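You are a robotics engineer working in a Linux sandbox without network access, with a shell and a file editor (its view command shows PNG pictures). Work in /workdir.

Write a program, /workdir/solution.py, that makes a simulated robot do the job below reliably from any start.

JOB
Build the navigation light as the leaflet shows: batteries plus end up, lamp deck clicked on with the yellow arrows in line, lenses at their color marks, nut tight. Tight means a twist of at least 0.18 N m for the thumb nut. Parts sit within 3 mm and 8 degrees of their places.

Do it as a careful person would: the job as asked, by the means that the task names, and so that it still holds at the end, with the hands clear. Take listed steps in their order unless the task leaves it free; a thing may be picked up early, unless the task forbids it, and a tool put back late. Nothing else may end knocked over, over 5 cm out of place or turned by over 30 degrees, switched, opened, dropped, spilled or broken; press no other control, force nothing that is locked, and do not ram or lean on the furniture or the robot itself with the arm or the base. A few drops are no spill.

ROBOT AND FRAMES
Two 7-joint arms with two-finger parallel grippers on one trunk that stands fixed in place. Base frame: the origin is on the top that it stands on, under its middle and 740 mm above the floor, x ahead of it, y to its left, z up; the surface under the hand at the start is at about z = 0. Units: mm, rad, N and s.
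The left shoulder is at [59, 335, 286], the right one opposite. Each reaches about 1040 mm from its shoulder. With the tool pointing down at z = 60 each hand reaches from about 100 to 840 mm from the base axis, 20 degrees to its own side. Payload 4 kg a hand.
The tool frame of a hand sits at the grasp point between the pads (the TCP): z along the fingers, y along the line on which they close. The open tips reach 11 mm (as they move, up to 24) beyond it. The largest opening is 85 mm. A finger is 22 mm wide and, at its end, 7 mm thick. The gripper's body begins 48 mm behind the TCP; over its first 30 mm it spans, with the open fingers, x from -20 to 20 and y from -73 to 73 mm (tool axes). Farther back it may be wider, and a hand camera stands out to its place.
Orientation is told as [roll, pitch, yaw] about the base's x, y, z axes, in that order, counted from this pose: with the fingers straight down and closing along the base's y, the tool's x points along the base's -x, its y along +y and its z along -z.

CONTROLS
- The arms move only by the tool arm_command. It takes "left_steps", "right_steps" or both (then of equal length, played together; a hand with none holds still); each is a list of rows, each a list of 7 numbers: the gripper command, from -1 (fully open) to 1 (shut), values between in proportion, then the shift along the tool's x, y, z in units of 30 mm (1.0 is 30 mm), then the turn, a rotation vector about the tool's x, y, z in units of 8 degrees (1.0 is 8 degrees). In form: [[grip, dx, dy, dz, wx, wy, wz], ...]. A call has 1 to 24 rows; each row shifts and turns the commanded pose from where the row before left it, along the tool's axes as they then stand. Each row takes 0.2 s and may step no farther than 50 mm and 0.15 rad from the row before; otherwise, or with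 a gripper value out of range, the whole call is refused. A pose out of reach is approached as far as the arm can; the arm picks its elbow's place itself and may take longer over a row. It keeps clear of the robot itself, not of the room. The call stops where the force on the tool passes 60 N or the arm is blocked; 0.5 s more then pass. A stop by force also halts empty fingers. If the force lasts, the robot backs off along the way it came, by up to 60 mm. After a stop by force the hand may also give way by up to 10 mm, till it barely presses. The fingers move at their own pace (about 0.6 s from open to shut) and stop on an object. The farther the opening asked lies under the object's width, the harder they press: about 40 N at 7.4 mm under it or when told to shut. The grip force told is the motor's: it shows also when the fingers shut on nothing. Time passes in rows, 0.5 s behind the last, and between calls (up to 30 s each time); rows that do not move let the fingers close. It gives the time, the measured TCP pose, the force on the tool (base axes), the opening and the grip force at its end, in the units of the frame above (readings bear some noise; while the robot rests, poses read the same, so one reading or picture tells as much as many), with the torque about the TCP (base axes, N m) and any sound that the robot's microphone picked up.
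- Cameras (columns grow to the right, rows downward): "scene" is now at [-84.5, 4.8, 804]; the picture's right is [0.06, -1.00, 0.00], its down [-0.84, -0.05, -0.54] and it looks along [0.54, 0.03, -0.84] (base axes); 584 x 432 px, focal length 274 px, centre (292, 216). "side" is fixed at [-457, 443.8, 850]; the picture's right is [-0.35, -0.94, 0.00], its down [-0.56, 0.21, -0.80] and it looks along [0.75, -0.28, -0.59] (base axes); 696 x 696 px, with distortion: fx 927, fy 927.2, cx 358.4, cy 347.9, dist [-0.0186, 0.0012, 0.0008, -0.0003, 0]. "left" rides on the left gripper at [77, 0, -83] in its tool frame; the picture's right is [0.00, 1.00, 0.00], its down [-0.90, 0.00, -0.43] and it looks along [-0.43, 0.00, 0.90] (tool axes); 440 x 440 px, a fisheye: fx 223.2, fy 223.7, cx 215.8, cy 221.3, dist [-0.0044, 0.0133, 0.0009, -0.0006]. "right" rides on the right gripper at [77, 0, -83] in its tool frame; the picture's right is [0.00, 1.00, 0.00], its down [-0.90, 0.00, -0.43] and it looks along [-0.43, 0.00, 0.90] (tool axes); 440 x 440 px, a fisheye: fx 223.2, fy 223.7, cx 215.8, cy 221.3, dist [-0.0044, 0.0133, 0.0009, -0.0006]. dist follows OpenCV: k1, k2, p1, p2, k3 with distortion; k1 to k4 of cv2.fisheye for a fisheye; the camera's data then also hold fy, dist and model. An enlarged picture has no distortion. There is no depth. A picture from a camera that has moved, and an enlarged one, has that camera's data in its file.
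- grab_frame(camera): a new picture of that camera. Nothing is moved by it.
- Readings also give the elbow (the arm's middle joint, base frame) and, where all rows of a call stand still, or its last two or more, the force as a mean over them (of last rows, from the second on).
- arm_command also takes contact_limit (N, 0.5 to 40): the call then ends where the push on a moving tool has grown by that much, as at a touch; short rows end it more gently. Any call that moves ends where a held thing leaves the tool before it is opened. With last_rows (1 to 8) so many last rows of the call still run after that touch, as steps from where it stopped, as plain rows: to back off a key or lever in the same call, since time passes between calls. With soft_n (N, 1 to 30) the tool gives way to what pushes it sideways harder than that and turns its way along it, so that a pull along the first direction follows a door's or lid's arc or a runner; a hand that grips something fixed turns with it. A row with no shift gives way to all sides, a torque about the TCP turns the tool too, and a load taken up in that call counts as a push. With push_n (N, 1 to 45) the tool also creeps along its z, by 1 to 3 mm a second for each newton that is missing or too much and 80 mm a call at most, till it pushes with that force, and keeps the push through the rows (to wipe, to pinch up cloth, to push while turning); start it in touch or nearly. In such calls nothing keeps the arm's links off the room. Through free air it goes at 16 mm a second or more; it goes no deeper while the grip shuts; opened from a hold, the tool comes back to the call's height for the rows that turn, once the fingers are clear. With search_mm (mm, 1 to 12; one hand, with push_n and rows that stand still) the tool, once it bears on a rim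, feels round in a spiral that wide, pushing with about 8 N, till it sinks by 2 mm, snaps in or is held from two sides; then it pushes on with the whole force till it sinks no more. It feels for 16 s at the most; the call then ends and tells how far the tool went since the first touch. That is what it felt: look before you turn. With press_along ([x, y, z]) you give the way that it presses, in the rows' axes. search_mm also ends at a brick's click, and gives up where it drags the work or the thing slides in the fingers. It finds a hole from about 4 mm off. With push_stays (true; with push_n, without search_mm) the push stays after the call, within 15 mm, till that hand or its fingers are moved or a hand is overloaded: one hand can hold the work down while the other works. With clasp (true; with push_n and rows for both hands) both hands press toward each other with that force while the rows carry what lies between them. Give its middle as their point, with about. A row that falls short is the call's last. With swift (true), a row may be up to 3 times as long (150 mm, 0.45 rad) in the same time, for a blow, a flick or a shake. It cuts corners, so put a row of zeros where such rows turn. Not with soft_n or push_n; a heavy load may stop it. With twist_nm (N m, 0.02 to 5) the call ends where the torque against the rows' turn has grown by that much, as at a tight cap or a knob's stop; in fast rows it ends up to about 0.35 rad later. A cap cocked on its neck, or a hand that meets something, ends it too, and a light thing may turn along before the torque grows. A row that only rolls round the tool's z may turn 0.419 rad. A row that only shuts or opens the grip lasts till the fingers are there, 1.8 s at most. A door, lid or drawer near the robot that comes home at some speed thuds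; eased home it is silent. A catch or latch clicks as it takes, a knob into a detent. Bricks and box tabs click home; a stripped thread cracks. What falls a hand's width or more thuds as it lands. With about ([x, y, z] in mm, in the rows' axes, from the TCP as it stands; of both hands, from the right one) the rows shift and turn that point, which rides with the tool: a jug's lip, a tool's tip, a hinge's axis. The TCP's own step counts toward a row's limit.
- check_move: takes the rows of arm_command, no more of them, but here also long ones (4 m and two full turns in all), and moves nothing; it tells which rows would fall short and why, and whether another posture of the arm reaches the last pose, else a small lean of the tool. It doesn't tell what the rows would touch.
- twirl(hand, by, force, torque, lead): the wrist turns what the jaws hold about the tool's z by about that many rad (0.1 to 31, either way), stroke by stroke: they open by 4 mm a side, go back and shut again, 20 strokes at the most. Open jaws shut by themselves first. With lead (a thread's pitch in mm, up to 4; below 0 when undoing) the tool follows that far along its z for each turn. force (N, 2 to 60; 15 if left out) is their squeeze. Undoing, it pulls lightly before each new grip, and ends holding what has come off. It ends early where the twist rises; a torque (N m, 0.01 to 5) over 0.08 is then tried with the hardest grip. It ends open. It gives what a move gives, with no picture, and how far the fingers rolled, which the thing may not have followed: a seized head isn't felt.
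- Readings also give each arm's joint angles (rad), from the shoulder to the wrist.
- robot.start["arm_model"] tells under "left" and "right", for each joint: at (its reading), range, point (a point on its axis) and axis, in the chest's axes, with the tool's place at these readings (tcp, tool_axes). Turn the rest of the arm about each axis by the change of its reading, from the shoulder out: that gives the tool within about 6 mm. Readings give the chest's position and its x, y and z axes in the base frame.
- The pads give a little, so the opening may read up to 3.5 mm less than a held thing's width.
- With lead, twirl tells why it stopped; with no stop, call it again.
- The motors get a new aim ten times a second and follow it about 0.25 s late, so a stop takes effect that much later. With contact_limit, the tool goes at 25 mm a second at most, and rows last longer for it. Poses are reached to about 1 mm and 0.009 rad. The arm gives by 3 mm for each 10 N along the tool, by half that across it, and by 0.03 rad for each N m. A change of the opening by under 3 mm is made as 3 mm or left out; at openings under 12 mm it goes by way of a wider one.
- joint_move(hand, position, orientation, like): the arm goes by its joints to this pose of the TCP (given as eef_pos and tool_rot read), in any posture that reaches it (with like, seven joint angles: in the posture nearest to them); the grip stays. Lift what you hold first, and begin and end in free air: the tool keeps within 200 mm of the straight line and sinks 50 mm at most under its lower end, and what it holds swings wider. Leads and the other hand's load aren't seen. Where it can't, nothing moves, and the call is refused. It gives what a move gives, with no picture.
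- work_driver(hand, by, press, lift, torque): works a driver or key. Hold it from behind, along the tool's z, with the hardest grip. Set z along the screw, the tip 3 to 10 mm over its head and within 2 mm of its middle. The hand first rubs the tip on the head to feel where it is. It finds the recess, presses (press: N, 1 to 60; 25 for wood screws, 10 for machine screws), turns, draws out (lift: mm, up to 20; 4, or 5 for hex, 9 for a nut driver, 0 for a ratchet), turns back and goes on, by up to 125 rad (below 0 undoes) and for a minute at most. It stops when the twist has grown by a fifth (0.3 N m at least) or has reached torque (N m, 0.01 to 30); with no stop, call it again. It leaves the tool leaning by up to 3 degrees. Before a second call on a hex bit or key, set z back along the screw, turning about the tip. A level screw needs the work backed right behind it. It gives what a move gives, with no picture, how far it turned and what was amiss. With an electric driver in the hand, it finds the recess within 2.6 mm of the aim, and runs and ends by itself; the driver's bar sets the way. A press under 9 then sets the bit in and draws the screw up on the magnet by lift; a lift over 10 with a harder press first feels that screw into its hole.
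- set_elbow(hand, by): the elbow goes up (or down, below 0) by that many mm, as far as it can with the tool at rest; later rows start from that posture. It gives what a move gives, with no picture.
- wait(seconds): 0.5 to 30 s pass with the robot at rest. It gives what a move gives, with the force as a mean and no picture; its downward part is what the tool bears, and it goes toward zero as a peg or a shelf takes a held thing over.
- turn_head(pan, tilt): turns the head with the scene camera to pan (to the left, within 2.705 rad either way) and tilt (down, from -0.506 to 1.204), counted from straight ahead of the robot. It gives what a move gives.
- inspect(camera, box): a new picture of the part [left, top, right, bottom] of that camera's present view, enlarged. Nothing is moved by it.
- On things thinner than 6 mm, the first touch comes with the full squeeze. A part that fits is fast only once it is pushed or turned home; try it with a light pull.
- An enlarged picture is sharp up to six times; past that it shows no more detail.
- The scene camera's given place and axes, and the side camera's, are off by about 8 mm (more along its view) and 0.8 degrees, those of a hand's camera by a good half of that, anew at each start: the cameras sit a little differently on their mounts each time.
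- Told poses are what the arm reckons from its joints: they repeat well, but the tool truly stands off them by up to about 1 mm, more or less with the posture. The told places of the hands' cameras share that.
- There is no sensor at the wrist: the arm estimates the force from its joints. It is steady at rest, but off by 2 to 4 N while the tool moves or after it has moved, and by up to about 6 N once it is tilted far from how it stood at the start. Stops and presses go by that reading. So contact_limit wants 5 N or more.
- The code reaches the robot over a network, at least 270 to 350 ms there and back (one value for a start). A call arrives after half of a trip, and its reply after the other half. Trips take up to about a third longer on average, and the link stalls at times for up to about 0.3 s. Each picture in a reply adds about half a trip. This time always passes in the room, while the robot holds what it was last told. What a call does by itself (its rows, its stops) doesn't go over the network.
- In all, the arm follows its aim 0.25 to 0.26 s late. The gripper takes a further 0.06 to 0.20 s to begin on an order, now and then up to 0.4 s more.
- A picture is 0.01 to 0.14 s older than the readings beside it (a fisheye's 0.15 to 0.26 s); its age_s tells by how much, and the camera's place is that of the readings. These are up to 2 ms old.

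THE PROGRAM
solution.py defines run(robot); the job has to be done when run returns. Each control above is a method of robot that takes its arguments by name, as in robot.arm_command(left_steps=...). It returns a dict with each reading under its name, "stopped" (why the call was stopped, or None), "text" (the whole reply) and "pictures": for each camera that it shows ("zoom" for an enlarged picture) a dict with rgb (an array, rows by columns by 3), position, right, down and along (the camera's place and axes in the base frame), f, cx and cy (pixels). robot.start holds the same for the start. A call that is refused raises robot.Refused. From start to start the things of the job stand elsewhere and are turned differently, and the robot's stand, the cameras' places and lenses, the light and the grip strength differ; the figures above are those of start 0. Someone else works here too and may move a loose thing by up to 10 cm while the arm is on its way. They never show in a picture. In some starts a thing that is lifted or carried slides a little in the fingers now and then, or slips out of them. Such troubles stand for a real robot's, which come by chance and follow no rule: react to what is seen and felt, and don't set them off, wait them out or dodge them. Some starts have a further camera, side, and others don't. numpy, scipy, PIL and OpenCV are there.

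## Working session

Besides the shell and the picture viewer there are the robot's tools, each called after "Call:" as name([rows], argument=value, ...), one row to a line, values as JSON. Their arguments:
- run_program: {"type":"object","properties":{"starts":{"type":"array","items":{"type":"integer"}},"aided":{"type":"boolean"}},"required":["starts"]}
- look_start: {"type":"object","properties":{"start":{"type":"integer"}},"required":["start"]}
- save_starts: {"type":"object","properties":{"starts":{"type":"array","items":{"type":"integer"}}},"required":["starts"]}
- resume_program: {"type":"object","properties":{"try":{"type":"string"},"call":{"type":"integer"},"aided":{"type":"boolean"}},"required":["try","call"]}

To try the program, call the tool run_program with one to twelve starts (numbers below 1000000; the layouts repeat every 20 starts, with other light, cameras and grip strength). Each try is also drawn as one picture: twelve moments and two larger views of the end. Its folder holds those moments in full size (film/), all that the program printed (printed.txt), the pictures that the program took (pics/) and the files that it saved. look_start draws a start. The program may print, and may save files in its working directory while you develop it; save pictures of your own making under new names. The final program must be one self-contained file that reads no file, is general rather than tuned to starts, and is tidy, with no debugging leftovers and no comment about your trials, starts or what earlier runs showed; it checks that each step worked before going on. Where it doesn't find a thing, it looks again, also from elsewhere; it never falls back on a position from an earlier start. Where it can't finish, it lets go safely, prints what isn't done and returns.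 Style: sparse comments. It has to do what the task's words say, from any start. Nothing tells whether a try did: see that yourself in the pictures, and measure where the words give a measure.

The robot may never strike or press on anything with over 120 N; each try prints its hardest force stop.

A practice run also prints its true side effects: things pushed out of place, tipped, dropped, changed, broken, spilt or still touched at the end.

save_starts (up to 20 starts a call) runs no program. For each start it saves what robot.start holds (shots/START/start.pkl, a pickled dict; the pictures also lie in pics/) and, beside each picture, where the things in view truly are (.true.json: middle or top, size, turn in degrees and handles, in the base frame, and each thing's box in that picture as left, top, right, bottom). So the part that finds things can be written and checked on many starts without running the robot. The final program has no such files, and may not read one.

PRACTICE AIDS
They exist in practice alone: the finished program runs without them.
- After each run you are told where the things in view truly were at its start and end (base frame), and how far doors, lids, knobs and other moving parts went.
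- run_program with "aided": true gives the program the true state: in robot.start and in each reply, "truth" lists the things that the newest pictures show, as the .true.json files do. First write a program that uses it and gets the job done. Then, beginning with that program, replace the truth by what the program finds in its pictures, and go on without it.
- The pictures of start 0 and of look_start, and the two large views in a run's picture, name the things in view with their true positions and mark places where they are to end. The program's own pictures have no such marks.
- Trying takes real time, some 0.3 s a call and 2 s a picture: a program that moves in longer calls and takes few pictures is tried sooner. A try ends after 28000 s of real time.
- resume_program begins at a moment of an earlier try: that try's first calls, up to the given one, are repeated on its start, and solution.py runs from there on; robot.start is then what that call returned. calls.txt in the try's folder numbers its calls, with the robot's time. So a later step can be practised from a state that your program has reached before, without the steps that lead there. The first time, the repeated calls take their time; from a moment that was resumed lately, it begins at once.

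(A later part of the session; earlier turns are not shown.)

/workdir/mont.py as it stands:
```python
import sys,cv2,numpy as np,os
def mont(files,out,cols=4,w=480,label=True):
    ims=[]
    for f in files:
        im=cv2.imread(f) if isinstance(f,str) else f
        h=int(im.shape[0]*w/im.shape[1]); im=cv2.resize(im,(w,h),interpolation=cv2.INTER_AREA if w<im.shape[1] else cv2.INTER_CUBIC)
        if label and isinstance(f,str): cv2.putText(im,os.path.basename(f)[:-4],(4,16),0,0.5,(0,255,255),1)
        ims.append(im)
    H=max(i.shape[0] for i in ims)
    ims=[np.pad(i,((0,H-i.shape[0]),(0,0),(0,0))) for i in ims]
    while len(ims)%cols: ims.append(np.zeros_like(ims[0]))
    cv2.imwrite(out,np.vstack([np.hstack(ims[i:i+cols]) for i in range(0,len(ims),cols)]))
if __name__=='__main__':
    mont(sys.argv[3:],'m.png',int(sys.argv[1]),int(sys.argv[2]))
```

```bash
cd /workdir && grep -v '^  #' runs/026_start21/log.txt | grep -v '   seen\|   measure\|   grip' | cut -c1-200; grep -n 'STOP' runs/026_start21/log.txt | cut -c1-330
```

```text
leaflet (496.4 86.8 0.0|y-179.6 t0.0)
calibrated left q0.70 (122.7 55.5 0.0|y92.4 t0.0) [((0.01), (0.72)), ((0.06), (0.72)), ((0.04), (0.67)), ((0.08), (0.73)), ((0.17), (0.65))] [-1.06 -1.47  1.23] [-1.18  0.97  1.14]
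calibrated right q0.78 (122.8 54.3 -0.0|y92.1 t0.0) [((0.02), (0.76)), ((0.06), (0.84)), ((0.07), (0.78)), ((0.06), (0.79)), ((0.17), (0.73))] [-3.08 -3.67 -7.98] [ 5.48  0.33 -2.46]
STATE 51 0
pick base right False cost 0.90 tool (126.9 56.9 48.4|y-147.9 t15.0) goal (415.0 -225.0 0.0|y109.3 t0.0)
pick battery right True cost 0.20 tool (432.1 46.2 59.0|y-120.0 t0.0) goal (421.0 -212.6 18.0|y64.3 t0.0)
   battery height -0.2 off [ 0.41 -0.61]
   battery height -0.2 off [ 0.4 -0.6]
   confirm battery q0.93 (0.7 -0.2 0.4|y0.0 t0.2) TRUE d[ 0.  -0.5  0.4] y94.0 t0
STATE 86 1
pick battery right True cost 0.20 tool (282.4 6.8 59.0|y-60.0 t0.0) goal (409.4 -236.6 18.0|y-116.2 t0.0)
   battery height 0.0 off [-0.05  0.14]
   battery height 0.0 off [-0.02  0.19]
   confirm battery q0.95 (-0.5 -0.2 0.9|y-0.0 t0.3) TRUE d[-0.2  0.   0.9] y-122.0 t0
STATE 110 2
pick battery right True cost 0.70 tool (175.6 256.6 59.0|y-160.0 t0.0) goal (403.4 -218.1 18.0|y153.8 t0.0)
   battery height -0.1 off [ 0.15 -0.07]
   battery height -0.1 off [ 0.36 -0.02]
   confirm battery q0.82 (0.7 0.0 0.5|y-0.0 t0.2) TRUE d[0.1 0.5 0.5] y176.0 t0
STATE 138 3
pick battery right False cost 1.13 tool (231.5 417.9 55.2|y-60.0 t18.0) goal (220.0 30.0 0.0|y0.0 t0.0)
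pick battery right True cost 0.20 tool (226.0 30.0 59.0|y-0.0 t0.0) goal (428.4 -230.0 18.0|y-26.5 t0.0)
   battery height -0.0 off [-0.12 -0.03]
   battery height 0.0 off [-0.13  0.03]
   confirm battery q0.55 (-0.4 -0.3 0.4|y0.0 t0.3) TRUE d[ 0.6 -0.1  0.4] y-72.0 t0
STATE 172 4
pick seal ring right True cost 0.14 tool (292.4 -91.2 26.5|y-30.0 t0.0) goal (415.8 -223.9 24.2|y108.6 t0.0)
   seal q0.90 (0.7 0.2 38.2|y24.1 t21.7) TRUE d[-0.1 -0.  -0.1] y-159.0 t23
   seal pressed to 43.515584836247456
   seal q0.40 (1.7 0.6 33.6|y23.3 t23.9) TRUE d[-0.3 -3.4 -8.8] y-163.0 t11
   seal pressed to 44.215584836247444
   seal q0.90 (0.9 0.5 38.3|y47.4 t26.0) TRUE d[ 0.1  0.4 -0.1] y-151.0 t25
   seal pressed to 44.515584836247456
   seal q0.91 (0.3 0.8 38.2|y68.8 t26.2) TRUE d[-0.   0.1  0.8] y-154.0 t25
   seal pressed to 44.31558483624745
   seal q0.36 (-0.1 1.8 32.2|y115.1 t26.5) TRUE d[  3.3  -2.1 -10.3] y-154.0 t11
   seal pressed to 48.515584836247456
STATE 243 5
pick lamp deck right False cost 2.03 tool (151.4 -119.5 30.8|y8.7 t60.5) goal (235.0 -30.0 0.0|y0.0 t0.0)
pick lamp deck right True cost 0.41 tool (235.0 -30.0 74.8|y-59.9 t0.0) goal (400.6 -217.7 32.0|y105.5 t0.0)
pick lamp deck right True cost 0.56 tool (234.0 -28.6 74.8|y20.1 t0.0) goal (400.6 -217.7 32.0|y105.5 t0.0)
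   lamp deck height 17.2 off [ 1.72 -0.1 ]
   lamp deck FEEL at 16.5
   lamp deck height 14.6 off [1.72 0.77]
MISSED lamp deck
   lamp deck height 16.0 off [1.08 0.65]
   lamp deck FEEL at 14.2
   lamp deck height 0.5 off [-2.78 -2.71]
   lamp deck height -0.8 []
   lamp deck height -1.3 ['heard: snap']
   confirm lamp deck q0.84 (-0.1 0.0 0.0|y3.7 t0.4) TRUE d[ 0.4 -0.1  0. ] y20.0 t0
STATE 304 6
pick lamp ring right True cost 0.20 tool (431.4 81.2 31.0|y-120.0 t0.0) goal (396.2 -221.3 81.2|y106.1 t0.0)
   lamp ring height -0.8 off [ 0.21 -0.36]
   lamp ring height -0.8 off [ 0.31 -0.26]
   confirm lamp ring q0.36 (-0.2 -0.3 0.1|y-0.0 t0.3) TRUE d[0.5 0.1 1.4] y109.0 t0
STATE 326 7
pick white lens left True cost 1.74 tool (333.0 378.0 48.0|y-145.9 t0.0) goal (396.2 -221.0 74.6|y-70.5 t0.0)
   white lens height 4.5 off [ 0.55 -0.67]
   white lens height -0.6 off [-0.29 -0.66]
   confirm white lens q0.74 (-0.4 0.0 -0.2|y0.2 t0.2) TRUE d[0.1 1.3 0.3] y-70.0 t0
STATE 348 8
pick green lens right True cost 1.41 tool (244.5 180.0 48.0|y-20.9 t0.0) goal (396.7 -220.0 74.6|y53.3 t0.0)
   green lens height -0.2 off [0.06 0.69]
   green lens height -0.2 off [0.05 0.6 ]
   confirm green lens q0.66 (-0.6 0.1 -0.3|y-5.0 t0.1) TRUE d[ 1.6 -0.9  0.3] y53.0 t0
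STATE 371 9
pick red lens right True cost 0.33 tool (313.7 78.2 48.0|y-37.9 t0.0) goal (396.1 -220.8 74.6|y167.2 t0.0)
   red lens height -0.4 off [ 0.18 -0.29]
   red lens height -0.4 off [ 0.28 -0.29]
   confirm red lens q0.71 (-0.4 -0.0 -0.7|y2.0 t0.4) TRUE d[-0.3 -0.7 -0.1] y167.0 t0
STATE 396 10
pick lid left True cost 4.27 tool (72.2 -217.5 32.3|y-160.0 t0.0) goal (396.3 -220.5 107.8|y111.1 t0.0)
SETBACK the fingers met something over the lid
pick lid left False cost 0.89 tool (73.8 -217.9 33.4|y-140.0 t15.0) goal (340.0 0.0 0.0|y0.0 t0.0)
pick lid left True cost 0.31 tool (340.0 0.0 32.3|y-120.0 t0.0) goal (396.3 -220.5 107.8|y111.1 t0.0)
   lid height 0.0 off [-0.52  0.06]
   lid height 0.0 off [-0.42 -0.04]
   confirm lid q0.75 (0.4 -0.0 -0.1|y-0.0 t0.2) TRUE d[-0.2  1.4 -0.1] y103.0 t0
STATE 437 11
pick thumb nut left True cost 0.17 tool (317.6 -141.6 29.5|y180.0 t0.0) goal (396.9 -220.0 124.0|y105.9 t0.0)
   thumb nut height 5.7 off [-0.78  0.  ]
   thumb nut height 5.7 off [-0.39 -0.12]
   stroke 2.3 [('base', [394.0, -222.0, 22.0], 12.0), (' nut', [395.0, -222.0, 132.0], -6.0)]
   stroke 2.3 [('base', [394.0, -222.0, 22.0], 12.0), (' nut', [395.0, -222.0, 132.0], -141.0)]
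   stroke 2.3 [('base', [394.0, -221.0, 22.0], 12.0), (' nut', [395.0, -222.0, 132.0], 92.0)]
   stroke 0.53 [('base', [394.0, -221.0, 22.0], 13.0), (' nut', [395.0, -221.0, 131.0], 63.0)]
   stroke 2.09 [('base', [394.0, -221.0, 22.0], 14.0), (' nut', [394.0, -221.0, 131.0], -38.0)]
   stroke 0.02 [('base', [394.0, -221.0, 22.0], 13.0), (' nut', [395.0, -221.0, 131.0], -43.0)]
   stroke 0.1 [('base', [393.0, -220.0, 22.0], 16.0), (' nut', [394.0, -221.0, 131.0], -42.0)]
   stroke 0.15 [('base', [393.0, -220.0, 22.0], 20.0), (' nut', [394.0, -220.0, 131.0], -42.0)]
   confirm thumb nut q0.77 (-0.3 -0.0 0.2|y-0.0 t0.1) TRUE d[0.2 1.6 0.7] y-42.0 t0
STATE 517 12
END 1054.5 1346
321:  #283 [488.1] arm_c r {'contact_limit': 7} p[400.7, -217.6, 123.2] r[0.007, 0.014, -1.991] F[-0.7, -1.2, 2.5] Tz0.1 w8.8/47.1 STOP:stopped in row 2 (right hand): the force on the tool passed its limit at 70 N (the readings are from after the stops so far: 1, the hardest at 70 N
339:  #296 [521.8] arm_c r {'contact_limit': 7} p[399.0, -218.2, 121.9] r[0.007, 0.014, -1.998] F[1.4, -1.0, 1.9] Tz0.05 w8.8/46.6 STOP:stopped in row 2 (right hand): the force on the tool changed by as much as was asked; the commanded pose now l stops so far: 1, the hardest at 70 N
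343:  #298 [533.6] arm_c r {'push_n': 10, 'search_mm': 2.5} p[400.0, -218.8, 106.2] r[-0.038, -0.047, -1.988] F[-1.5, -2.0, 5.1] Tz0.0 w8.8/46.5 STOP:stopped in row 4 (right hand): it sank and bears again, or is held from two sides; the commanded pose is now t the right tool went since the first touch: [0.5, -1.3, -13.5] | stops
472:  #402 [714.2] arm_c l  p[72.4, -218.0, 116.8] r[-0.004, -0.002, -2.789] F[-3.0, 1.2, 1.9] Tz-0.01 w39.9/0.0 STOP:stopped in row 2 (left hand): the arm was blocked (arm near the robot's body); the commanded pose is now the m left hand out of reach, approached as far as the arm can: row 2 (row 2: the arm would meet the robot'
473:  #403 [715.2] arm_c l  p[72.4, -218.2, 117.3] r[-0.004, -0.002, -2.789] F[-3.0, 1.3, 2.3] Tz0.01 w39.9/0.0 STOP:stopped in row 1 (left hand): the arm was blocked (arm near the other arm); the commanded pose is now the meas left hand out of reach, approached as far as the arm can: row 1 (row 1: the arm would meet the other a
536:  #453 [795.7] arm_c l {'contact_limit': 7} p[397.0, -220.3, 158.3] r[-0.003, -0.002, 2.892] F[-0.9, -0.1, 1.6] Tz0.12 w25.2/46.7 STOP:stopped in row 4 (left hand): the force on the tool changed by as much as was asked; the commanded pose now li heard: pop | stops so far: 3, the hardest at 70 N
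573:  #485 [1000.0] arm_c l {'push_n': 12, 'twist_nm': 0.3} p[394.8, -220.4, 153.0] r[0.004, 0.002, 3.103] F[-0.2, -1.2, 0.7] Tz-0.09 w25.9/46.9 STOP:stopped in row 6 (left hand): the torque grew by the amount asked; the commanded pose is now the measured one stops so far: 3, the hardest at 70 N
581:  #492 [1014.8] arm_c l {'push_n': 12, 'twist_nm': 0.3} p[395.3, -219.7, 151.0] r[-0.003, 0.004, 1.69] F[-3.5, 0.2, 1.8] Tz-0.09 w25.2/47.1 STOP:stopped in row 22 (left hand): the torque grew by the amount asked; the commanded pose is now the measured one stops so far: 3, the hardest at 70 N
589:  #499 [1025.7] arm_c l {'push_n': 12, 'twist_nm': 0.3} p[394.9, -220.3, 153.3] r[0.01, 0.002, -2.632] F[-0.4, 1.5, 2.5] Tz0.04 w25.2/46.6 STOP:stopped in row 2 (left hand): the torque grew by the amount asked; the commanded pose is now the measured one stops so far: 3, the hardest at 70 N
597:  #506 [1035.1] arm_c l {'push_n': 12, 'twist_nm': 0.3} p[395.2, -219.8, 152.7] r[0.006, 0.002, -2.585] F[-1.4, 1.8, 2.9] Tz-0.11 w25.2/46.8 STOP:stopped in row 3 (left hand): the torque grew by the amount asked; the commanded pose is now the measured one stops so far: 3, the hardest at 70 N
605:  #513 [1044.6] arm_c l {'push_n': 12, 'twist_nm': 0.3} p[395.3, -219.3, 152.3] r[0.005, 0.0, -2.594] F[-2.2, 1.3, 0.4] Tz-0.02 w25.2/46.9 STOP:stopped in row 3 (left hand): the torque grew by the amount asked; the commanded pose is now the measured one stops so far: 3, the hardest at 70 N
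```

```bash
cd /workdir && ls runs; grep -l -i 'seal' runs/*/log.txt runs/*/printed.txt 2>/dev/null | head -30; grep -h ' w5[5-9]\.[0-9]/[1-9]\| w6[01]\.[0-9]/[1-9]' runs/0{0,1}*/log.txt runs/0{0,1}*/printed.txt 2>/dev/null | cut -c1-160 | head -20; ls runs/026_start21/ | grep seal; python mont.py 3 500 runs/026_start21/o*_seal.jpg runs/026_start22/o*_seal.jpg
```

```text
002_start2
003_start2
004_start2
005_start2
006_start2
007_start2
008_start2
009_start20
009_start21
009_start22
009_start23
009_start24
009_start25
010_start2
011_start2
012_start2
013_start2
014_start2
015_start2
016_start2
017_start2
018_start2
019_start2
020_start2
021_start2
022_start27
022_start29
023_start27
024_start27
025_start27
026_start21
026_start22
runs/011_start2/log.txt
runs/012_start2/log.txt
runs/013_start2/log.txt
runs/015_start2/log.txt
runs/016_start2/log.txt
runs/017_start2/log.txt
runs/018_start2/log.txt
runs/019_start2/log.txt
runs/022_start27/log.txt
runs/022_start29/log.txt
runs/026_start21/log.txt
runs/026_start22/log.txt
runs/002_start2/printed.txt
runs/012_start2/printed.txt
runs/022_start29/printed.txt
  #4 [21.3] arm_c l  p[183.3, -160.7, 34.0] r[0.003, 0.003, -2.194] F[-0.9, 0.8, 1.1] Tz-0.14 w60.9/42.4  
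  #5 [23.3] arm_c l  p[182.0, -160.3, 184.6] r[0.003, 0.003, -2.196] F[-1.2, 0.7, -1.4] Tz-0.15 w60.9/42.6  
  #6 [30.9] joint l  p[332.3, -117.3, 285.3] r[-0.611, -1.571, -1.656] F[-2.4, -0.8, 1.2] Tz0.2 w60.9/42.8  
  #66 [121.9] arm_c l  p[188.2, -159.2, 45.0] r[-0.007, -0.026, -2.34] F[-1.3, 0.8, 1.8] Tz0.16 w59.8/42.6  
  #67 [123.5] arm_c l  p[188.4, -159.2, 117.0] r[-0.007, -0.024, -2.34] F[-1.2, -1.3, -1.5] Tz-0.12 w59.8/42.7  
  #68 [126.1] joint l  p[247.3, -283.8, 116.5] r[-0.007, -0.026, -2.615] F[-1.8, 0.2, -1.2] Tz-0.05 w59.8/42.7  
  #70 [128.3] arm_c l  p[247.6, -283.9, 54.9] r[-0.006, -0.028, -2.623] F[-1.9, 0.7, 0.8] Tz0.04 w59.8/42.6  
  #71 [129.9] arm_c l {'contact_limit': 6} p[248.0, -284.3, 45.0] r[-0.007, -0.026, -2.624] F[-1.1, 0.2, 2.4] Tz0.25 w59.8/42.9  
  #12 [101.4] arm_c r  p[445.6, -12.7, 27.9] r[0.0, 0.002, -1.396] F[-1.5, -3.2, 15.7] Tz0.36 w55.1/3.6  
  #151 [239.3] arm_c l  p[182.4, -160.2, 39.6] r[-0.372, -0.368, 0.955] F[-1.7, -1.0, 1.6] Tz0.38 w60.5/42.6  
  #152 [240.9] arm_c l  p[181.8, -159.7, 111.9] r[-0.372, -0.368, 0.955] F[1.3, 2.5, 0.7] Tz-0.19 w60.5/43.1  
  #153 [243.6] joint l  p[415.1, -48.9, 112.1] r[0.0, -0.395, 1.569] F[-1.5, 2.7, 1.0] Tz-0.2 w60.5/42.3  
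  #155 [245.9] arm_c l  p[415.4, -49.0, 51.9] r[0.0, -0.387, 1.586] F[-0.4, 1.2, 1.1] Tz-0.12 w60.5/42.4  
  #156 [247.7] arm_c l {'contact_limit': 6} p[415.4, -49.2, 40.3] r[0.0, -0.391, 1.587] F[-2.0, 1.0, 5.8] Tz-0.15 w60.5/42.4  
  #168 [267.4] arm_c l  p[350.6, -51.4, 37.5] r[0.001, -0.599, 1.551] F[-0.5, 1.7, 1.5] Tz0.11 w60.9/42.0  
  #169 [269.0] arm_c l  p[350.2, -50.3, 108.3] r[0.001, -0.599, 1.551] F[-3.0, 2.5, 1.7] Tz-0.27 w60.9/42.6  
  #170 [276.6] joint l  p[418.3, -69.1, 240.0] r[-0.014, 0.948, 1.034] F[-1.1, -0.1, -0.9] Tz-0.01 w60.9/42.1  
  #171 [278.4] joint l  p[418.1, -69.4, 100.1] r[-0.014, 0.951, 1.035] F[-3.4, 0.0, -0.1] Tz0.48 w60.9/42.4  
  #173 [280.5] arm_c l  p[420.0, -68.2, 39.5] r[-0.009, 0.942, 1.04] F[-2.6, -0.9, -3.1] Tz0.19 w60.9/42.1  
  #174 [282.3] arm_c l {'contact_limit': 6} p[419.4, -68.2, 28.0] r[-0.007, 0.944, 1.038] F[-4.1, 1.5, 1.2] Tz0.61 w60.9/42.3  
o197_right_seal.jpg
o211_right_seal.jpg
o219_right_seal.jpg
o227_right_seal.jpg
o235_right_seal.jpg
```

View /workdir/m.png

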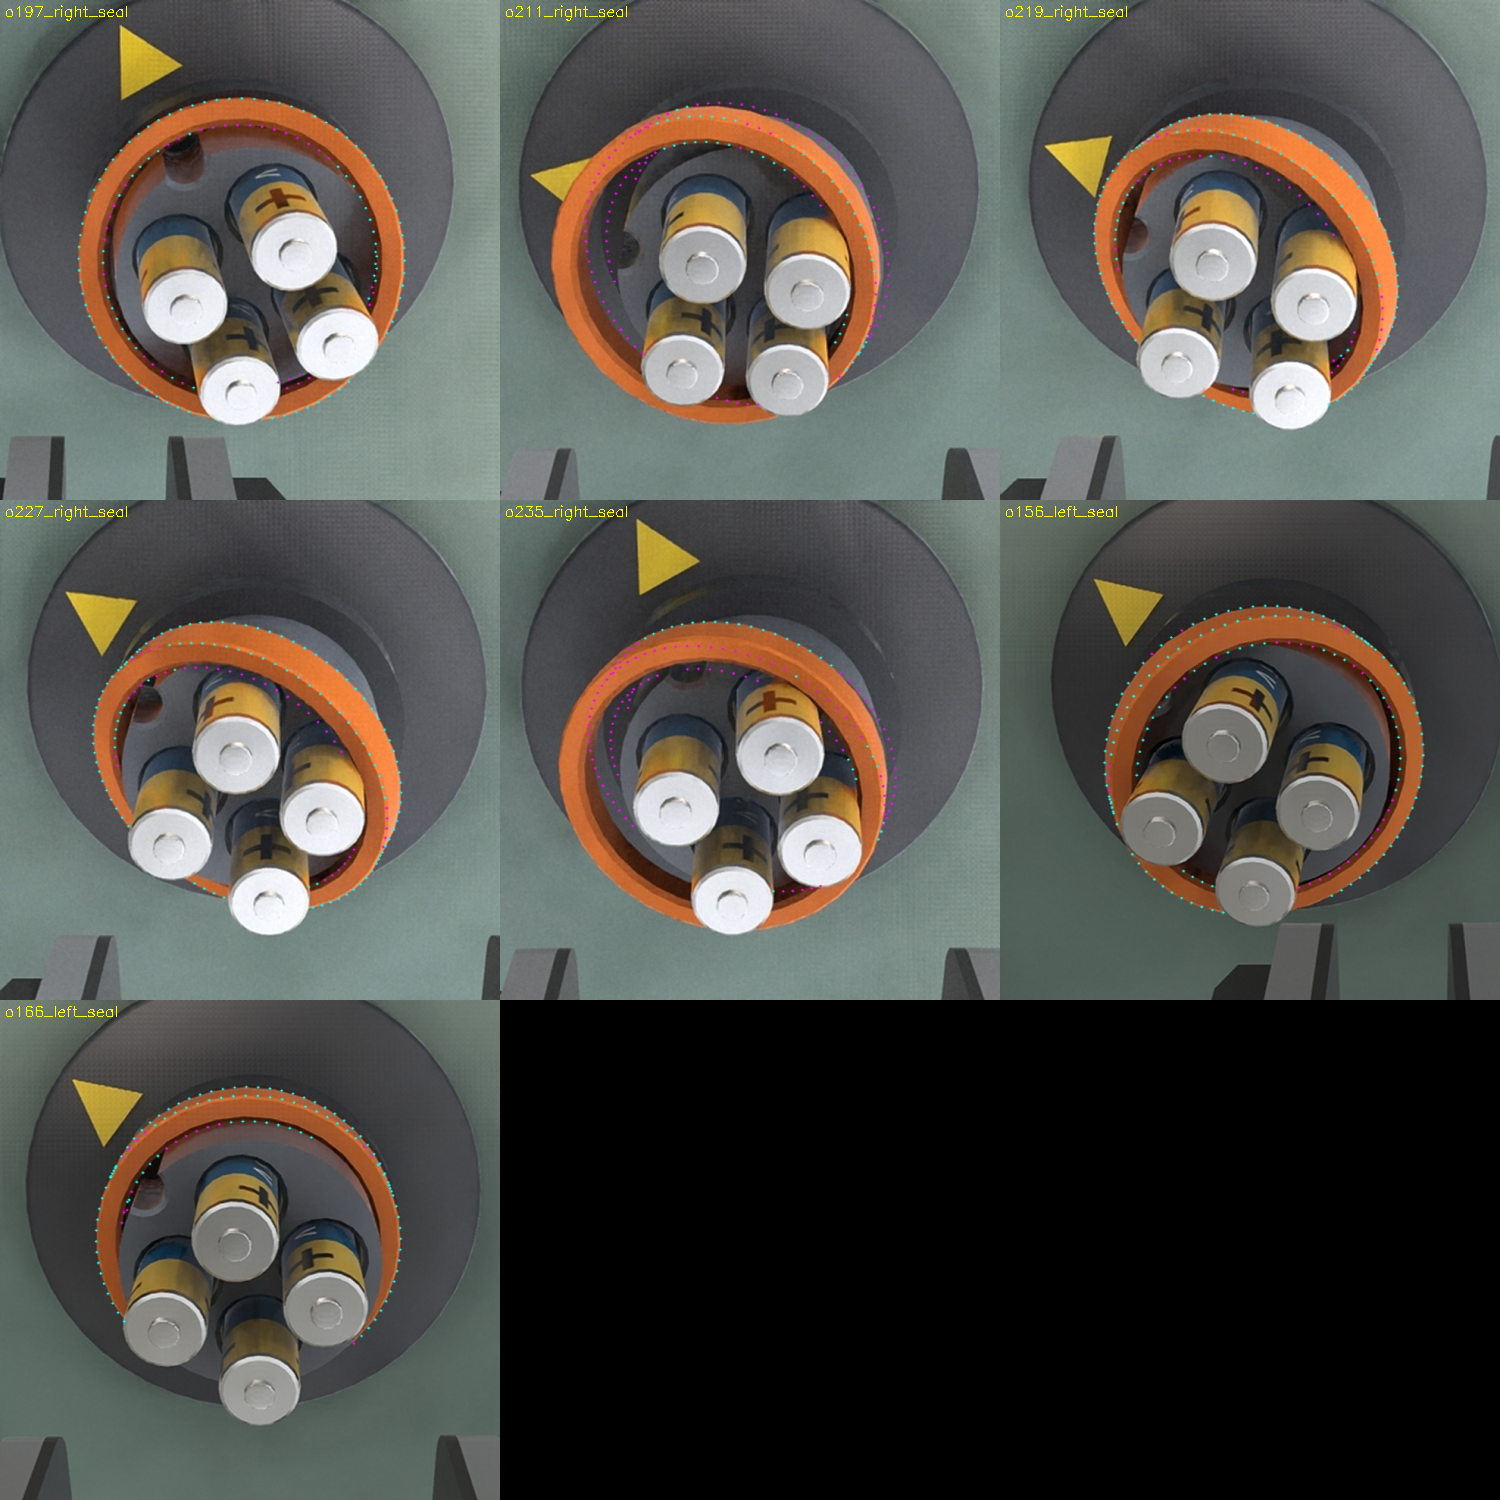

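```bash
cd /workdir && grep -n -B14 -A22 'w55.1/3.6' runs/01*/log.txt | cut -c1-260 | head -70; cat runs/012_start2/printed.txt | head; grep -v '^  #' runs/013_start2/log.txt | cut -c1-200 | head -30
```

```text
runs/014_start2/log.txt-1-  #1 [90.4] arm_c r  p[443.9, -12.9, 20.1] r[0.004, 0.0, -1.396] F[0.9, -1.1, 1.5] Tz0.22 w55.8/0.8  
runs/014_start2/log.txt-2-  #3 [92.6] arm_c r  p[444.0, -12.7, 20.7] r[0.002, 0.0, -1.396] F[0.7, -0.5, 0.5] Tz0.16 w54.1/1.0  
runs/014_start2/log.txt-3-  #5 [94.3] arm_c r  p[443.7, -12.7, 21.1] r[0.0, 0.0, -1.396] F[0.1, 0.1, 0.9] Tz0.02 w51.7/1.4  
runs/014_start2/log.txt-4-  #7 [96.0] arm_c r  p[444.0, -12.6, 21.8] r[0.002, 0.0, -1.396] F[0.1, -0.3, 5.4] Tz0.15 w46.2/2.0  
runs/014_start2/log.txt-5-  #9 [97.7] arm_c r  p[444.8, -12.8, 20.3] r[0.0, 0.0, -1.396] F[0.4, -0.6, 1.1] Tz0.2 w54.7/1.0  
runs/014_start2/log.txt-6-  #10 [99.1] arm_c r  p[444.4, -12.4, 59.9] r[0.002, 0.0, -1.396] F[0.2, 0.5, 0.2] Tz0.28 w54.4/0.0  
runs/014_start2/log.txt:7:  #12 [101.4] arm_c r  p[445.6, -12.7, 27.9] r[0.0, 0.002, -1.396] F[-1.5, -3.2, 15.7] Tz0.36 w55.1/3.6  
runs/014_start2/log.txt-8-  #13 [103.5] arm_c r  p[445.4, -12.8, 28.2] r[0.0, 0.0, -1.396] F[1.0, 0.1, 0.0] Tz0.15 w75.1/0.0  
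runs/014_start2/log.txt-9-  #14 [104.7] arm_c r  p[443.4, -13.2, 52.1] r[0.009, -0.002, -1.396] F[-0.3, 0.0, -1.2] Tz-0.12 w75.1/0.1  
runs/014_start2/log.txt-10-  #16 [106.7] arm_c r  p[442.9, -13.0, 51.7] r[0.009, -0.002, -1.396] F[-0.4, -0.1, -1.2] Tz-0.11 w22.4/0.1  
runs/014_start2/log.txt-11-  #17 [107.7] arm_c r  p[470.6, -8.5, 54.8] r[0.0, 0.0, -1.395] F[1.1, -0.3, -0.1] Tz0.39 w22.4/0.1  
runs/014_start2/log.txt-12-  #18 [109.8] arm_c r {'contact_limit': 8} p[470.2, -8.2, 24.5] r[0.003, 0.0, -1.395] F[0.4, -0.6, 0.1] Tz0.22 w22.4/0.1  
runs/014_start2/log.txt-13-  #19 [111.2] arm_c r  p[470.1, -8.3, 24.6] r[0.003, 0.0, -1.395] F[0.4, -0.7, 0.2] Tz0.22 w6.8/42.2  
runs/014_start2/log.txt-14-  #21 [113.0] arm_c r  p[470.9, -8.4, 65.3] r[0.003, 0.002, -1.395] F[0.6, -1.7, -1.3] Tz0.05 w6.8/42.4  
Traceback (most recent call last):
  File "solution.py", line 1376, in run
    m=b.pick(part,lambda:b.best_move(part,building_grasps(sh),[home],False))
  File "solution.py", line 1205, in pick
    raise Setback(f"no hand reaches the {part.name}")
<run_path>.Setback: no hand reaches the seal ring
leaflet (570.2 -90.1 0.0|y177.3 t0.0)
   seen lid 0.95 (288.0 -178.5 0.0|y-0.0 t0.0) was None
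   seen base 0.93 (288.6 114.8 0.0|y49.4 t0.0) was None
   seen green lens 0.93 (524.5 211.1 -0.0|y38.5 t0.0) was None
   seen cell block 0.90 (428.2 169.3 0.0|y89.4 t0.0) was None
   seen battery 0.86 (277.1 217.1 -0.0|y0.0 t0.0) was None
   seen thumb nut 0.84 (432.4 -264.2 -0.0|y0.0 t0.0) was None
   seen seal ring 0.77 (451.1 -15.9 0.0|y0.0 t0.0) was None
   seen lamp deck 0.75 (205.9 -147.8 30.4|y-135.1 t88.5) was None
   seen red lens 0.74 (518.4 55.1 0.0|y126.5 t0.0) was None
   seen white lens 0.64 (494.2 310.8 -0.0|y-98.9 t0.0) was None
   seen battery 0.63 (258.6 -89.5 0.0|y-0.0 t0.0) was None
   seen battery 0.62 (556.4 395.5 -0.0|y0.0 t0.0) was None
   seen lamp ring 0.62 (301.2 -12.6 0.0|y0.0 t0.0) was None
   seen lid 0.91 (288.0 -166.5 -0.0|y-0.0 t0.0) was (288.0 -178.5 0.0|y-0.0 t0.0)
   seen green lens 0.84 (517.5 214.0 -0.0|y42.8 t0.0) was (524.5 211.1 -0.0|y38.5 t0.0)
   seen lamp deck 0.72 (207.8 -136.1 30.4|y-133.2 t88.5) was (205.9 -147.8 30.4|y-135.1 t88.5)
   seen red lens 0.66 (476.1 92.5 -0.0|y-55.2 t0.0) was (518.4 55.1 0.0|y126.5 t0.0)
   seen battery 0.63 (259.0 -80.8 -0.0|y0.0 t0.0) was (258.6 -89.5 0.0|y-0.0 t0.0)
   seen thumb nut 0.55 (427.9 -248.9 0.0|y0.0 t0.0) was (432.4 -264.2 -0.0|y0.0 t0.0)
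   measure base 0.97 q0.67 (286.1 119.0 -0.0|y50.2 t0.0) was (287.7 120.1 0.0|y47.8 t0.0) TRUE d[3.7 5.1 0.3] y-40.0 t0
calibrated left q0.77 (282.5 114.8 -0.0|y49.8 t0.0) [((0.14), (0.81)), ((0.13), (0.78)), ((0.1), (0.81)), ((0.33), (0.79)), ((0.13), (0.74))] [-2.34 -2.68 -3.39] [ 0.55 -9.05  3.4 ]
   seen green lens 0.86 (510.4 207.0 0.0|y30.7 t0.0) was (517.5 214.0 -0.0|y42.8 t0.0)
   seen cell block 0.85 (420.4 164.2 0.0|y90.3 t0.0) was (424.7 173.0 -0.0|y89.6 t0.0)
   seen lamp ring 0.70 (299.8 -20.0 0.0|y0.0 t0.0) was (301.8 -10.1 0.0|y0.0 t0.0)
   seen red lens 0.69 (509.7 54.5 -0.0|y126.6 t0.0) was (476.1 92.5 -0.0|y-55.2 t0.0)
   seen lamp deck 0.64 (208.6 -148.4 30.4|y-133.2 t88.5) was (207.8 -136.1 30.4|y-133.2 t88.5)
   seen battery 0.55 (259.2 -91.2 -0.0|y-0.0 t0.0) was (259.0 -80.8 -0.0|y0.0 t0.0)
   measure base 0.99 q0.70 (284.9 110.7 -0.0|y50.0 t0.0) was (285.0 110.9 0.0|y48.6 t0.0) TRUE d[ 1.  -4.1  0.3] y-40.0 t0
calibrated right q0.78 (284.1 115.1 -0.0|y49.9 t0.0) [((0.03), (0.81)), ((0.09), (0.76)), ((0.03), (0.79)), ((0.17), (0.83)), ((0.25), (0.75))] [ 2.74 -4.64 -3.72] [-11.4    2.72   0.23]
```

```bash
cd /workdir && awk '/STATE 172/,/STATE 243/' runs/026_start21/log.txt | cut -c1-200 | head -60
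```

```text
STATE 172 4
pick seal ring right True cost 0.14 tool (292.4 -91.2 26.5|y-30.0 t0.0) goal (415.8 -223.9 24.2|y108.6 t0.0)
  #173 [314.5] joint r  p[291.9, -90.8, 111.7] r[-0.002, -0.002, -0.518] F[1.2, -2.8, 1.3] Tz0.06 w20.3/0.0  
  #174 [315.6] arm_c r  p[292.1, -90.9, 111.5] r[-0.002, 0.0, -0.52] F[1.1, -2.8, 1.3] Tz0.05 w25.5/0.0  
   measure seal ring 0.97 (306.1 -69.6 -0.0|y0.0 t0.0) was (305.9 -67.7 -0.0|y-0.0 t0.0) TRUE d[-0.1  2.3 -0. ] y-85.0 t0
  #176 [317.6] arm_c r  p[292.2, -93.8, 58.2] r[0.002, 0.005, -0.529] F[0.2, -1.7, 2.4] Tz0.14 w25.5/0.0  
  #177 [319.9] arm_c r {'contact_limit': 9} p[293.3, -92.4, 25.9] r[0.002, 0.004, -0.529] F[0.5, -1.9, 2.3] Tz0.2 w25.5/0.0  
  #178 [321.3] arm_c r  p[293.3, -92.5, 26.2] r[0.004, 0.004, -0.529] F[0.5, -2.0, 2.5] Tz0.15 w6.3/45.9  
  #179 [323.2] arm_c r  p[293.5, -92.9, 111.9] r[0.004, 0.004, -0.529] F[0.2, -1.7, -0.9] Tz-0.04 w6.3/46.7  
  #180 [326.1] joint r  p[373.7, -293.4, 116.6] r[0.003, -0.002, -1.773] F[-1.1, -0.4, 0.1] Tz0.05 w6.3/46.2  
   measure base 0.73 (415.6 -223.9 -0.0|y108.5 t0.0) was (415.8 -223.9 -0.0|y108.6 t0.0) TRUE d[-0.2  0.1 12.2] y19.0 t0
   grip seal ring q0.94 [-0.3 -0.2 0.1|0.0 -0.1 0.0] TRUE d[0.3 0.5 0.4] y-158.0 t0
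   grip seal ring q0.99 [-0.6 0.1 0.0|-0.1 -2.5 -0.1] 
  #183 [329.2] arm_c r  p[389.5, -217.6, 115.7] r[0.007, 0.014, -1.774] F[0.2, -1.7, 1.2] Tz-0.05 w6.3/46.1  
  #184 [330.4] arm_c r  p[389.1, -217.8, 99.2] r[0.007, 0.016, -1.774] F[0.9, -0.6, 2.6] Tz0.13 w6.3/46.1  
  #185 [331.6] arm_c r  p[389.4, -217.8, 92.9] r[0.007, 0.016, -1.774] F[-0.1, -0.9, 2.5] Tz0.27 w6.3/46.0  
  #186 [332.6] arm_c r  p[388.9, -219.0, 99.7] r[0.007, 0.016, -1.774] F[0.5, -0.7, -0.7] Tz0.0 w6.3/46.2  
  #187 [333.9] arm_c r  p[389.1, -219.0, 93.2] r[0.007, 0.014, -1.774] F[0.0, -0.9, 2.8] Tz0.17 w6.3/45.9  
  #188 [334.9] arm_c r  p[389.1, -219.0, 99.3] r[0.007, 0.016, -1.774] F[-0.1, -1.1, 0.8] Tz0.0 w6.3/46.3  
  #189 [336.2] arm_c r  p[389.3, -219.0, 93.3] r[0.007, 0.014, -1.774] F[0.1, -1.9, 2.2] Tz0.22 w6.3/46.0  
  #190 [337.2] arm_c r  p[389.5, -218.2, 99.0] r[0.007, 0.016, -1.774] F[0.4, -1.4, 0.1] Tz-0.03 w6.3/46.7  
  #191 [338.4] arm_c r  p[389.0, -218.3, 93.4] r[0.007, 0.014, -1.774] F[0.4, -1.4, 2.1] Tz0.16 w6.3/46.4  
  #192 [339.4] arm_c r  p[389.2, -218.3, 99.0] r[0.007, 0.016, -1.774] F[0.6, -1.2, 0.1] Tz-0.1 w6.3/46.5  
  #193 [340.7] arm_c r  p[389.7, -218.1, 93.4] r[0.007, 0.014, -1.774] F[0.0, -2.3, 2.4] Tz0.24 w6.3/46.5  
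  #194 [342.4] arm_c r  p[389.6, -218.1, 93.2] r[0.007, 0.016, -1.774] F[-0.2, -2.3, 2.5] Tz0.23 w12.9/0.0  
  #195 [343.9] arm_c r  p[388.8, -219.2, 138.5] r[0.009, 0.016, -1.774] F[0.7, -1.4, -1.4] Tz-0.15 w12.9/0.0  
   measure base 0.62 (416.0 -223.9 -0.0|y108.4 t0.0) was (415.6 -223.9 -0.0|y108.5 t0.0) TRUE d[-0.4  0.1 12.2] y19.0 t0
   seal q0.90 (0.7 0.2 38.2|y24.1 t21.7) TRUE d[-0.1 -0.  -0.1] y-159.0 t23
  #198 [349.9] joint r  p[415.8, -223.5, 131.7] r[-0.002, 0.001, -2.641] F[-1.6, -2.6, 1.4] Tz0.14 w12.9/0.0  
  #199 [351.3] arm_c r  p[415.8, -223.7, 131.7] r[-0.002, 0.001, -2.641] F[-1.5, -2.6, 1.4] Tz0.14 w45.8/0.2  
  #200 [352.6] arm_c r  p[415.6, -224.6, 99.5] r[-0.003, 0.0, -2.641] F[-0.7, -1.4, 3.1] Tz0.21 w45.8/0.0  
  #201 [353.8] arm_c r  p[415.8, -224.6, 93.6] r[-0.003, 0.0, -2.641] F[-1.1, -1.6, 2.2] Tz0.2 w45.8/0.1  
  #202 [354.8] arm_c r  p[416.4, -223.5, 100.6] r[-0.002, 0.003, -2.641] F[-1.1, -2.5, -1.2] Tz-0.07 w45.8/0.0  
  #203 [356.0] arm_c r  p[416.2, -224.3, 93.8] r[-0.003, 0.0, -2.641] F[-0.9, -2.0, 2.1] Tz0.15 w45.8/0.1  
  #204 [357.1] arm_c r  p[416.5, -223.0, 101.0] r[-0.002, 0.003, -2.641] F[0.9, -1.4, 0.2] Tz-0.03 w45.8/0.0  
  #205 [358.3] arm_c r  p[416.2, -223.1, 94.1] r[-0.003, 0.0, -2.641] F[-0.4, -2.2, 2.2] Tz0.2 w45.8/0.0  
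  #206 [359.3] arm_c r  p[415.8, -223.8, 100.3] r[-0.002, 0.001, -2.641] F[-0.2, -2.7, -0.2] Tz-0.15 w45.8/0.1  
  #207 [360.6] arm_c r  p[415.9, -224.2, 94.3] r[-0.002, 0.001, -2.641] F[-0.4, -1.6, 2.5] Tz0.03 w45.8/0.1  
  #208 [362.6] arm_c r {'contact_limit': 12} p[415.3, -224.3, 65.4] r[-0.002, 0.0, -2.641] F[-0.6, -1.7, 2.4] Tz0.25 w45.8/0.0  
   seal pressed to 43.515584836247456
  #209 [364.3] arm_c r  p[416.0, -224.3, 137.2] r[-0.002, 0.003, -2.641] F[-0.6, -2.9, 0.4] Tz-0.09 w45.8/0.1  
   measure base 0.59 (415.7 -224.2 -0.0|y108.6 t0.0) was (416.0 -223.9 -0.0|y108.4 t0.0) TRUE d[-0.   0.1 12.2] y19.0 t0
   seal q0.40 (1.7 0.6 33.6|y23.3 t23.9) TRUE d[-0.3 -3.4 -8.8] y-163.0 t11
  #212 [368.2] joint r  p[415.9, -224.0, 131.6] r[0.002, 0.0, -2.501] F[-0.5, -0.7, 2.6] Tz0.13 w45.8/0.0  
  #213 [369.2] arm_c r  p[416.0, -224.1, 131.7] r[0.002, 0.0, -2.503] F[-0.5, -0.6, 2.5] Tz0.14 w45.8/0.2  
  #214 [370.6] arm_c r  p[415.7, -224.0, 99.9] r[0.002, 0.0, -2.503] F[-0.7, -1.7, 2.2] Tz0.14 w45.8/0.1  
  #215 [371.8] arm_c r  p[415.3, -224.2, 94.2] r[0.002, 0.0, -2.503] F[0.3, -1.9, 3.2] Tz0.15 w45.8/0.0  
  #216 [373.8] arm_c r {'contact_limit': 12} p[416.1, -224.1, 66.1] r[0.002, 0.0, -2.503] F[-0.2, -2.6, 4.2] Tz0.16 w45.8/0.5  
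   seal pressed to 44.215584836247444
  #217 [375.5] arm_c r  p[415.3, -224.3, 137.1] r[0.002, 0.002, -2.503] F[0.2, -1.8, 0.1] Tz-0.19 w45.8/0.0  
   measure base 0.57 (408.2 -219.5 -0.0|y108.3 t0.0) was (415.7 -224.2 -0.0|y108.6 t0.0) TRUE d[ 7.7 -4.2 12.2] y18.0 t0
   seal q0.90 (0.9 0.5 38.3|y47.4 t26.0) TRUE d[ 0.1  0.4 -0.1] y-151.0 t25
  #220 [379.5] joint r  p[408.1, -219.6, 131.4] r[0.001, -0.002, -2.272] F[0.6, -1.7, 2.4] Tz0.1 w45.8/0.1  
  #221 [380.6] arm_c r  p[408.3, -219.6, 131.5] r[0.002, -0.002, -2.274] F[0.6, -1.6, 2.5] Tz0.12 w45.8/0.0  
  #222 [381.8] arm_c r  p[408.7, -219.3, 99.9] r[0.002, -0.002, -2.274] F[-0.9, -2.3, 2.2] Tz0.12 w45.8/0.1  
  #223 [383.1] arm_c r  p[408.2, -219.5, 94.1] r[0.002, -0.002, -2.274] F[-1.0, -3.1, 2.6] Tz0.22 w45.8/0.0  
  #224 [385.1] arm_c r {'contact_limit': 12} p[409.0, -219.5, 66.4] r[0.004, -0.002, -2.274] F[1.0, -3.8, 3.2] Tz0.21 w45.8/0.3  
   seal pressed to 44.515584836247456
  #225 [386.7] arm_c r  p[408.1, -219.7, 136.9] r[0.002, 0.0, -2.274] F[-0.5, -2.6, 0.2] Tz-0.14 w45.8/0.1  
   measure base 0.55 (400.6 -217.4 -0.0|y106.0 t0.0) was (408.2 -219.5 -0.0|y108.3 t0.0) TRUE d[ 7.2 -2.5 12.2] y16.0 t0
```

```bash
cd /workdir && ls runs/014_start2 runs/014_start2/pics runs/015_start2 | head -70; cat runs/014_start2/calls.txt | tail -32 | cut -c1-220; cat runs/015_start2/log.txt | cut -c1-200 | head -40
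```

```text
runs/014_start2:
calls.txt
film
film.png
log.txt
pics
printed.txt
solution.py

runs/014_start2/pics:
059_zoom.json
059_zoom.png
061_zoom.json
061_zoom.png
064_zoom.json
064_zoom.png
066_zoom.json
066_zoom.png
069_zoom.json
069_zoom.png
075_zoom.json
075_zoom.png
081_zoom.json
081_zoom.png
083_zoom.json
083_zoom.png

runs/015_start2:
calls.txt
film
film.png
log.txt
o009_scene_stock.jpg
o015_left_stock.jpg
o016_left_measure.jpg
o027_right_stock.jpg
o028_right_measure.jpg
o041_scene_stock.jpg
o047_left_stock.jpg
o050_left_stock.jpg
o052_left_stock.jpg
o054_left_stock.jpg
o056_left_stock.jpg
o058_left_stock.jpg
o062_right_stock.jpg
o063_right_measure.jpg
o065_right_measure.jpg
o071_right_measure.jpg
o072_right_grip.jpg
o079_right_measure.jpg
o080_right_confirm.jpg
pics
printed.txt
solution.py
state_058.pkl
state_080.pkl
35 76.1 s joint_move
36 76.4 s inspect
37 79.3 s joint_move
38 80.5 s arm_command
39 80.8 s inspect
40 83.6 s arm_command
41 83.9 s inspect
42 85.5 s arm_command
43 87.7 s arm_command
44 88.9 s arm_command
45 90.4 s arm_command
46 90.7 s inspect
47 92.6 s arm_command
48 92.9 s inspect
49 94.3 s arm_command
50 94.6 s inspect
51 96.0 s arm_command
52 96.3 s inspect
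53 97.7 s arm_command
54 99.1 s arm_command
55 99.4 s inspect
56 101.4 s arm_command
57 103.5 s arm_command
58 104.7 s arm_command
59 105.0 s inspect
60 106.7 s arm_command
61 107.7 s arm_command
62 109.8 s arm_command
63 111.2 s arm_command
64 111.5 s inspect
65 113.0 s arm_command
66 113.3 s inspect
  #1 [1.5] arm_c l  p[491.4, 231.1, 431.0] r[-0.002, -0.002, 0.002] F[-1.7, 1.5, 1.8] Tz-0.11 w85.3/0.1  
  #2 [2.9] arm_c r  p[435.3, -145.7, 430.7] r[0.002, -0.002, 0.0] F[0.7, -0.6, -1.3] Tz0.16 w85.3/0.0  
  #3 [6.2] joint l  p[510.6, 327.9, 644.2] r[-0.748, -0.3, 1.26] F[1.4, -1.5, 0.3] Tz0.36 w85.3/0.2  
  #4 [9.1] joint r  p[510.8, -328.8, 643.7] r[0.744, -0.298, -1.262] F[-0.8, -1.2, -0.6] Tz0.04 w85.3/0.1  
leaflet (568.0 -93.0 0.0|y177.3 t0.0)
   seen lid 0.94 s0.19 (288.0 -178.3 0.0|y0.0 t0.0) was None
   seen base 0.93 s0.20 (288.7 114.7 0.0|y50.3 t0.0) was None
   seen green lens 0.91 s0.19 (524.5 211.3 0.0|y37.9 t0.0) was None
   seen cell block 0.87 s0.20 (427.9 169.2 0.0|y89.5 t0.0) was None
   seen battery 0.85 s0.20 (277.0 217.1 -0.0|y-0.0 t0.0) was None
   seen thumb nut 0.84 s0.21 (432.2 -264.3 -0.0|y0.0 t0.0) was None
   seen seal ring 0.78 s0.20 (451.0 -15.9 0.0|y0.0 t0.0) was None
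   seen lamp deck 0.75 s0.20 (205.8 -147.9 30.4|y-135.3 t88.5) was None
   seen red lens 0.74 s0.21 (518.5 55.0 0.0|y126.9 t0.0) was None
   seen battery 0.66 s0.20 (258.6 -89.5 0.0|y0.0 t0.0) was None
   seen white lens 0.65 s0.20 (493.8 310.6 -0.0|y-92.6 t0.0) was None
   seen battery 0.63 s0.20 (556.6 395.4 -0.0|y-0.0 t0.0) was None
   seen lamp ring 0.60 s0.18 (301.1 -12.8 0.0|y0.0 t0.0) was None
  #14 [22.9] joint l  p[338.2, 114.5, 211.8] r[0.0, -0.005, -0.002] F[-0.6, 1.6, -0.3] Tz-0.02 w85.3/0.0  
   seen lid 0.92 s0.38 (290.0 -167.0 -0.0|y0.0 t0.0) was (288.0 -178.3 0.0|y0.0 t0.0)
   seen green lens 0.84 s0.28 (514.9 218.0 -0.0|y35.0 t0.0) was (524.5 211.3 0.0|y37.9 t0.0)
   seen lamp deck 0.71 s0.51 (209.7 -137.4 30.4|y-133.0 t88.5) was (205.8 -147.9 30.4|y-135.3 t88.5)
   seen red lens 0.67 s0.30 (475.6 93.9 0.0|y-57.7 t0.0) was (518.5 55.0 0.0|y126.9 t0.0)
   seen battery 0.62 s0.42 (259.9 -81.6 -0.0|y0.0 t0.0) was (258.6 -89.5 0.0|y0.0 t0.0)
   seen thumb nut 0.56 s0.31 (430.9 -248.2 -0.0|y0.0 t0.0) was (432.2 -264.3 -0.0|y0.0 t0.0)
   measure base 0.99 (286.4 119.0 -0.0|y50.2 t0.0) was (287.1 119.8 0.0|y52.0 t0.0) TRUE d[3.1 4.8 0.3] y-40.0 t0
  #17 [29.1] joint l  p[294.9, 124.4, 92.4] r[0.002, 0.004, 0.522] F[-1.4, 0.8, 0.4] Tz-0.02 w85.3/0.1  
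  #19 [40.9] joint l  p[232.8, 74.1, 82.1] r[0.003, 0.002, -2.449] F[-3.3, 0.9, -1.2] Tz0.04 w85.3/0.0  
  #21 [42.9] joint l  p[274.7, 102.5, 132.5] r[0.002, -0.003, -2.18] F[1.1, -1.1, -0.6] Tz-0.12 w85.3/0.0  
  #23 [46.3] joint l  p[263.2, -9.3, 171.9] r[0.002, 0.002, -1.749] F[-2.1, 1.8, -0.1] Tz0.02 w85.3/0.0  
calibrated left q0.78 (282.5 115.0 -0.0|y50.0 t0.0) [((0.04), (0.82)), ((0.02), (0.78)), ((0.11), (0.81)), ((0.24), (0.8)), ((0.12), (0.75))] [-2.82 -2.05 -3.44] [ 3.33 -6.09  0.31]
  #25 [51.1] joint l  p[511.1, 329.2, 643.9] r[0.742, -0.304, -1.26] F[0.4, 0.8, -0.8] Tz0.25 w85.3/0.1  
  #26 [54.6] joint r  p[327.4, 94.2, 212.2] r[-0.003, -0.003, -0.44] F[0.8, -0.5, -0.1] Tz0.41 w85.3/0.1  
   seen green lens 0.85 s0.30 (513.1 204.2 0.0|y42.4 t0.0) was (508.7 218.2 -0.0|y35.0 t0.0)
   seen cell block 0.85 s0.33 (421.4 163.9 -0.0|y89.8 t0.0) was (424.0 173.5 0.0|y-90.2 t0.0)
   seen red lens 0.68 s0.29 (510.7 53.3 0.0|y126.8 t0.0) was (469.4 94.1 0.0|y-57.7 t0.0)
   seen lamp ring 0.68 s0.34 (300.7 -19.3 0.0|y0.0 t0.0) was (301.9 -10.7 -0.0|y-0.0 t0.0)
   seen battery 0.57 s0.36 (257.6 -90.7 -0.0|y-0.0 t0.0) was (259.9 -81.6 -0.0|y0.0 t0.0)
   measure base 0.97 (285.0 110.9 -0.0|y50.1 t0.0) was (282.5 115.0 -0.0|y50.0 t0.0) TRUE d[-1.5 -0.   0.2] y-40.0 t0
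  #29 [61.3] joint r  p[293.7, 115.6, 92.3] r[-0.002, 0.005, 0.52] F[0.4, 0.2, 0.1] Tz0.19 w85.3/0.1  
```

```bash
cd /workdir && python mont.py 4 380 runs/014_start2/pics/*.png; tail -32 runs/014_start2/solution.py | cut -c1-220
```

```text
    if control in('inspect','grab_frame','turn_head'): return
    h=a.get('hand') or ('left' if 'left_steps' in a else 'right' if 'right_steps' in a else getattr(rig,'_h','right')); rig._h=h
    t=rig.state
    extra=[l for l in r['text'].split('\n') if not l.startswith(('left_','right_','chest','head','clock','left joints','right joints','stopped in','truth'))]
    o={k:v for k,v in a.items() if k not in('left_steps','right_steps','hand','position','orientation','like')}
    note(f"  #{CALLS[0]} [{t['clock']}] {control[:5]} {h[0]} {o or ''} p{t[h+'_eef_pos']} r{t[h+'_tool_rot']} F{t[h+'_ft_force']} Tz{t[h+'_torque'][2]} w{t[h+'_grip_width']}/{t[h+'_grip_force']}",'STOP:'+r['stopped'][:11
def show(view,parts,what,others=()):
    s=1.5
    im=cv2.resize(np.ascontiguousarray(view.rgb[...,::-1]),None,fx=s,fy=s,interpolation=cv2.INTER_CUBIC)
    for p in parts:
        if p.pose is None: continue
        P,nr,off,st,idl=view.edges(*p.body,[o for o in others if o[1] is not p.pose],.8)
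        for u,o,w in zip(view.project(P),off,st/np.maximum(idl,1e-3)):
            cv2.circle(im,tuple(int(x) for x in np.round(((u+.5)*s-.5)*8)),9,(255,255,0) if w>.4 and abs(o)<1.5 else (255,0,255),-1,cv2.LINE_AA,3)
    cv2.imwrite(f'o{view.tag}_{what}.jpg',im)


def run(robot):
    warnings.simplefilter('ignore')
    robot.start.setdefault('arm_model',MODEL); robot.start.setdefault('pictures',{}); b=Hands(robot); h='right'
    for k in HANDS: b.aim[k]=b.pose(k)
    b.frames=dict(right=dict(rgb=np.zeros((440,440,3)),f=223.2,cx=215.8,cy=221.3))
    b.mounts[h]=shift(3.15,-4.63,-3.71)@turn(-.01184,.00049,.00012)
    T=b.pose(h); C=np.array([444.1,-13.1,4])
    b.opening[h]=58
    for w in (56,54,51,47):
        b.grip(h,w); b.picture(h,C,45)
    b.grip(h,54); b.glide(h,shift(z=40)@T,step=15); b.picture(h,C+(0,0,40),45); b.glide(h,T,step=10)
    b.grip(h,75); b.glide(h,shift(z=40)@T); b.picture(h,C,45)
    W=shift(z=5.1)@T@shift(y=26.8)
    b.grip(h,22); b.glide(h,shift(z=30)@W); b.glide(h,W,step=6,contact_limit=8)
    b.grip(h,0); b.picture(h,C,45); b.glide(h,shift(z=40)@W,step=15); b.picture(h,C+(0,0,40),45)
```

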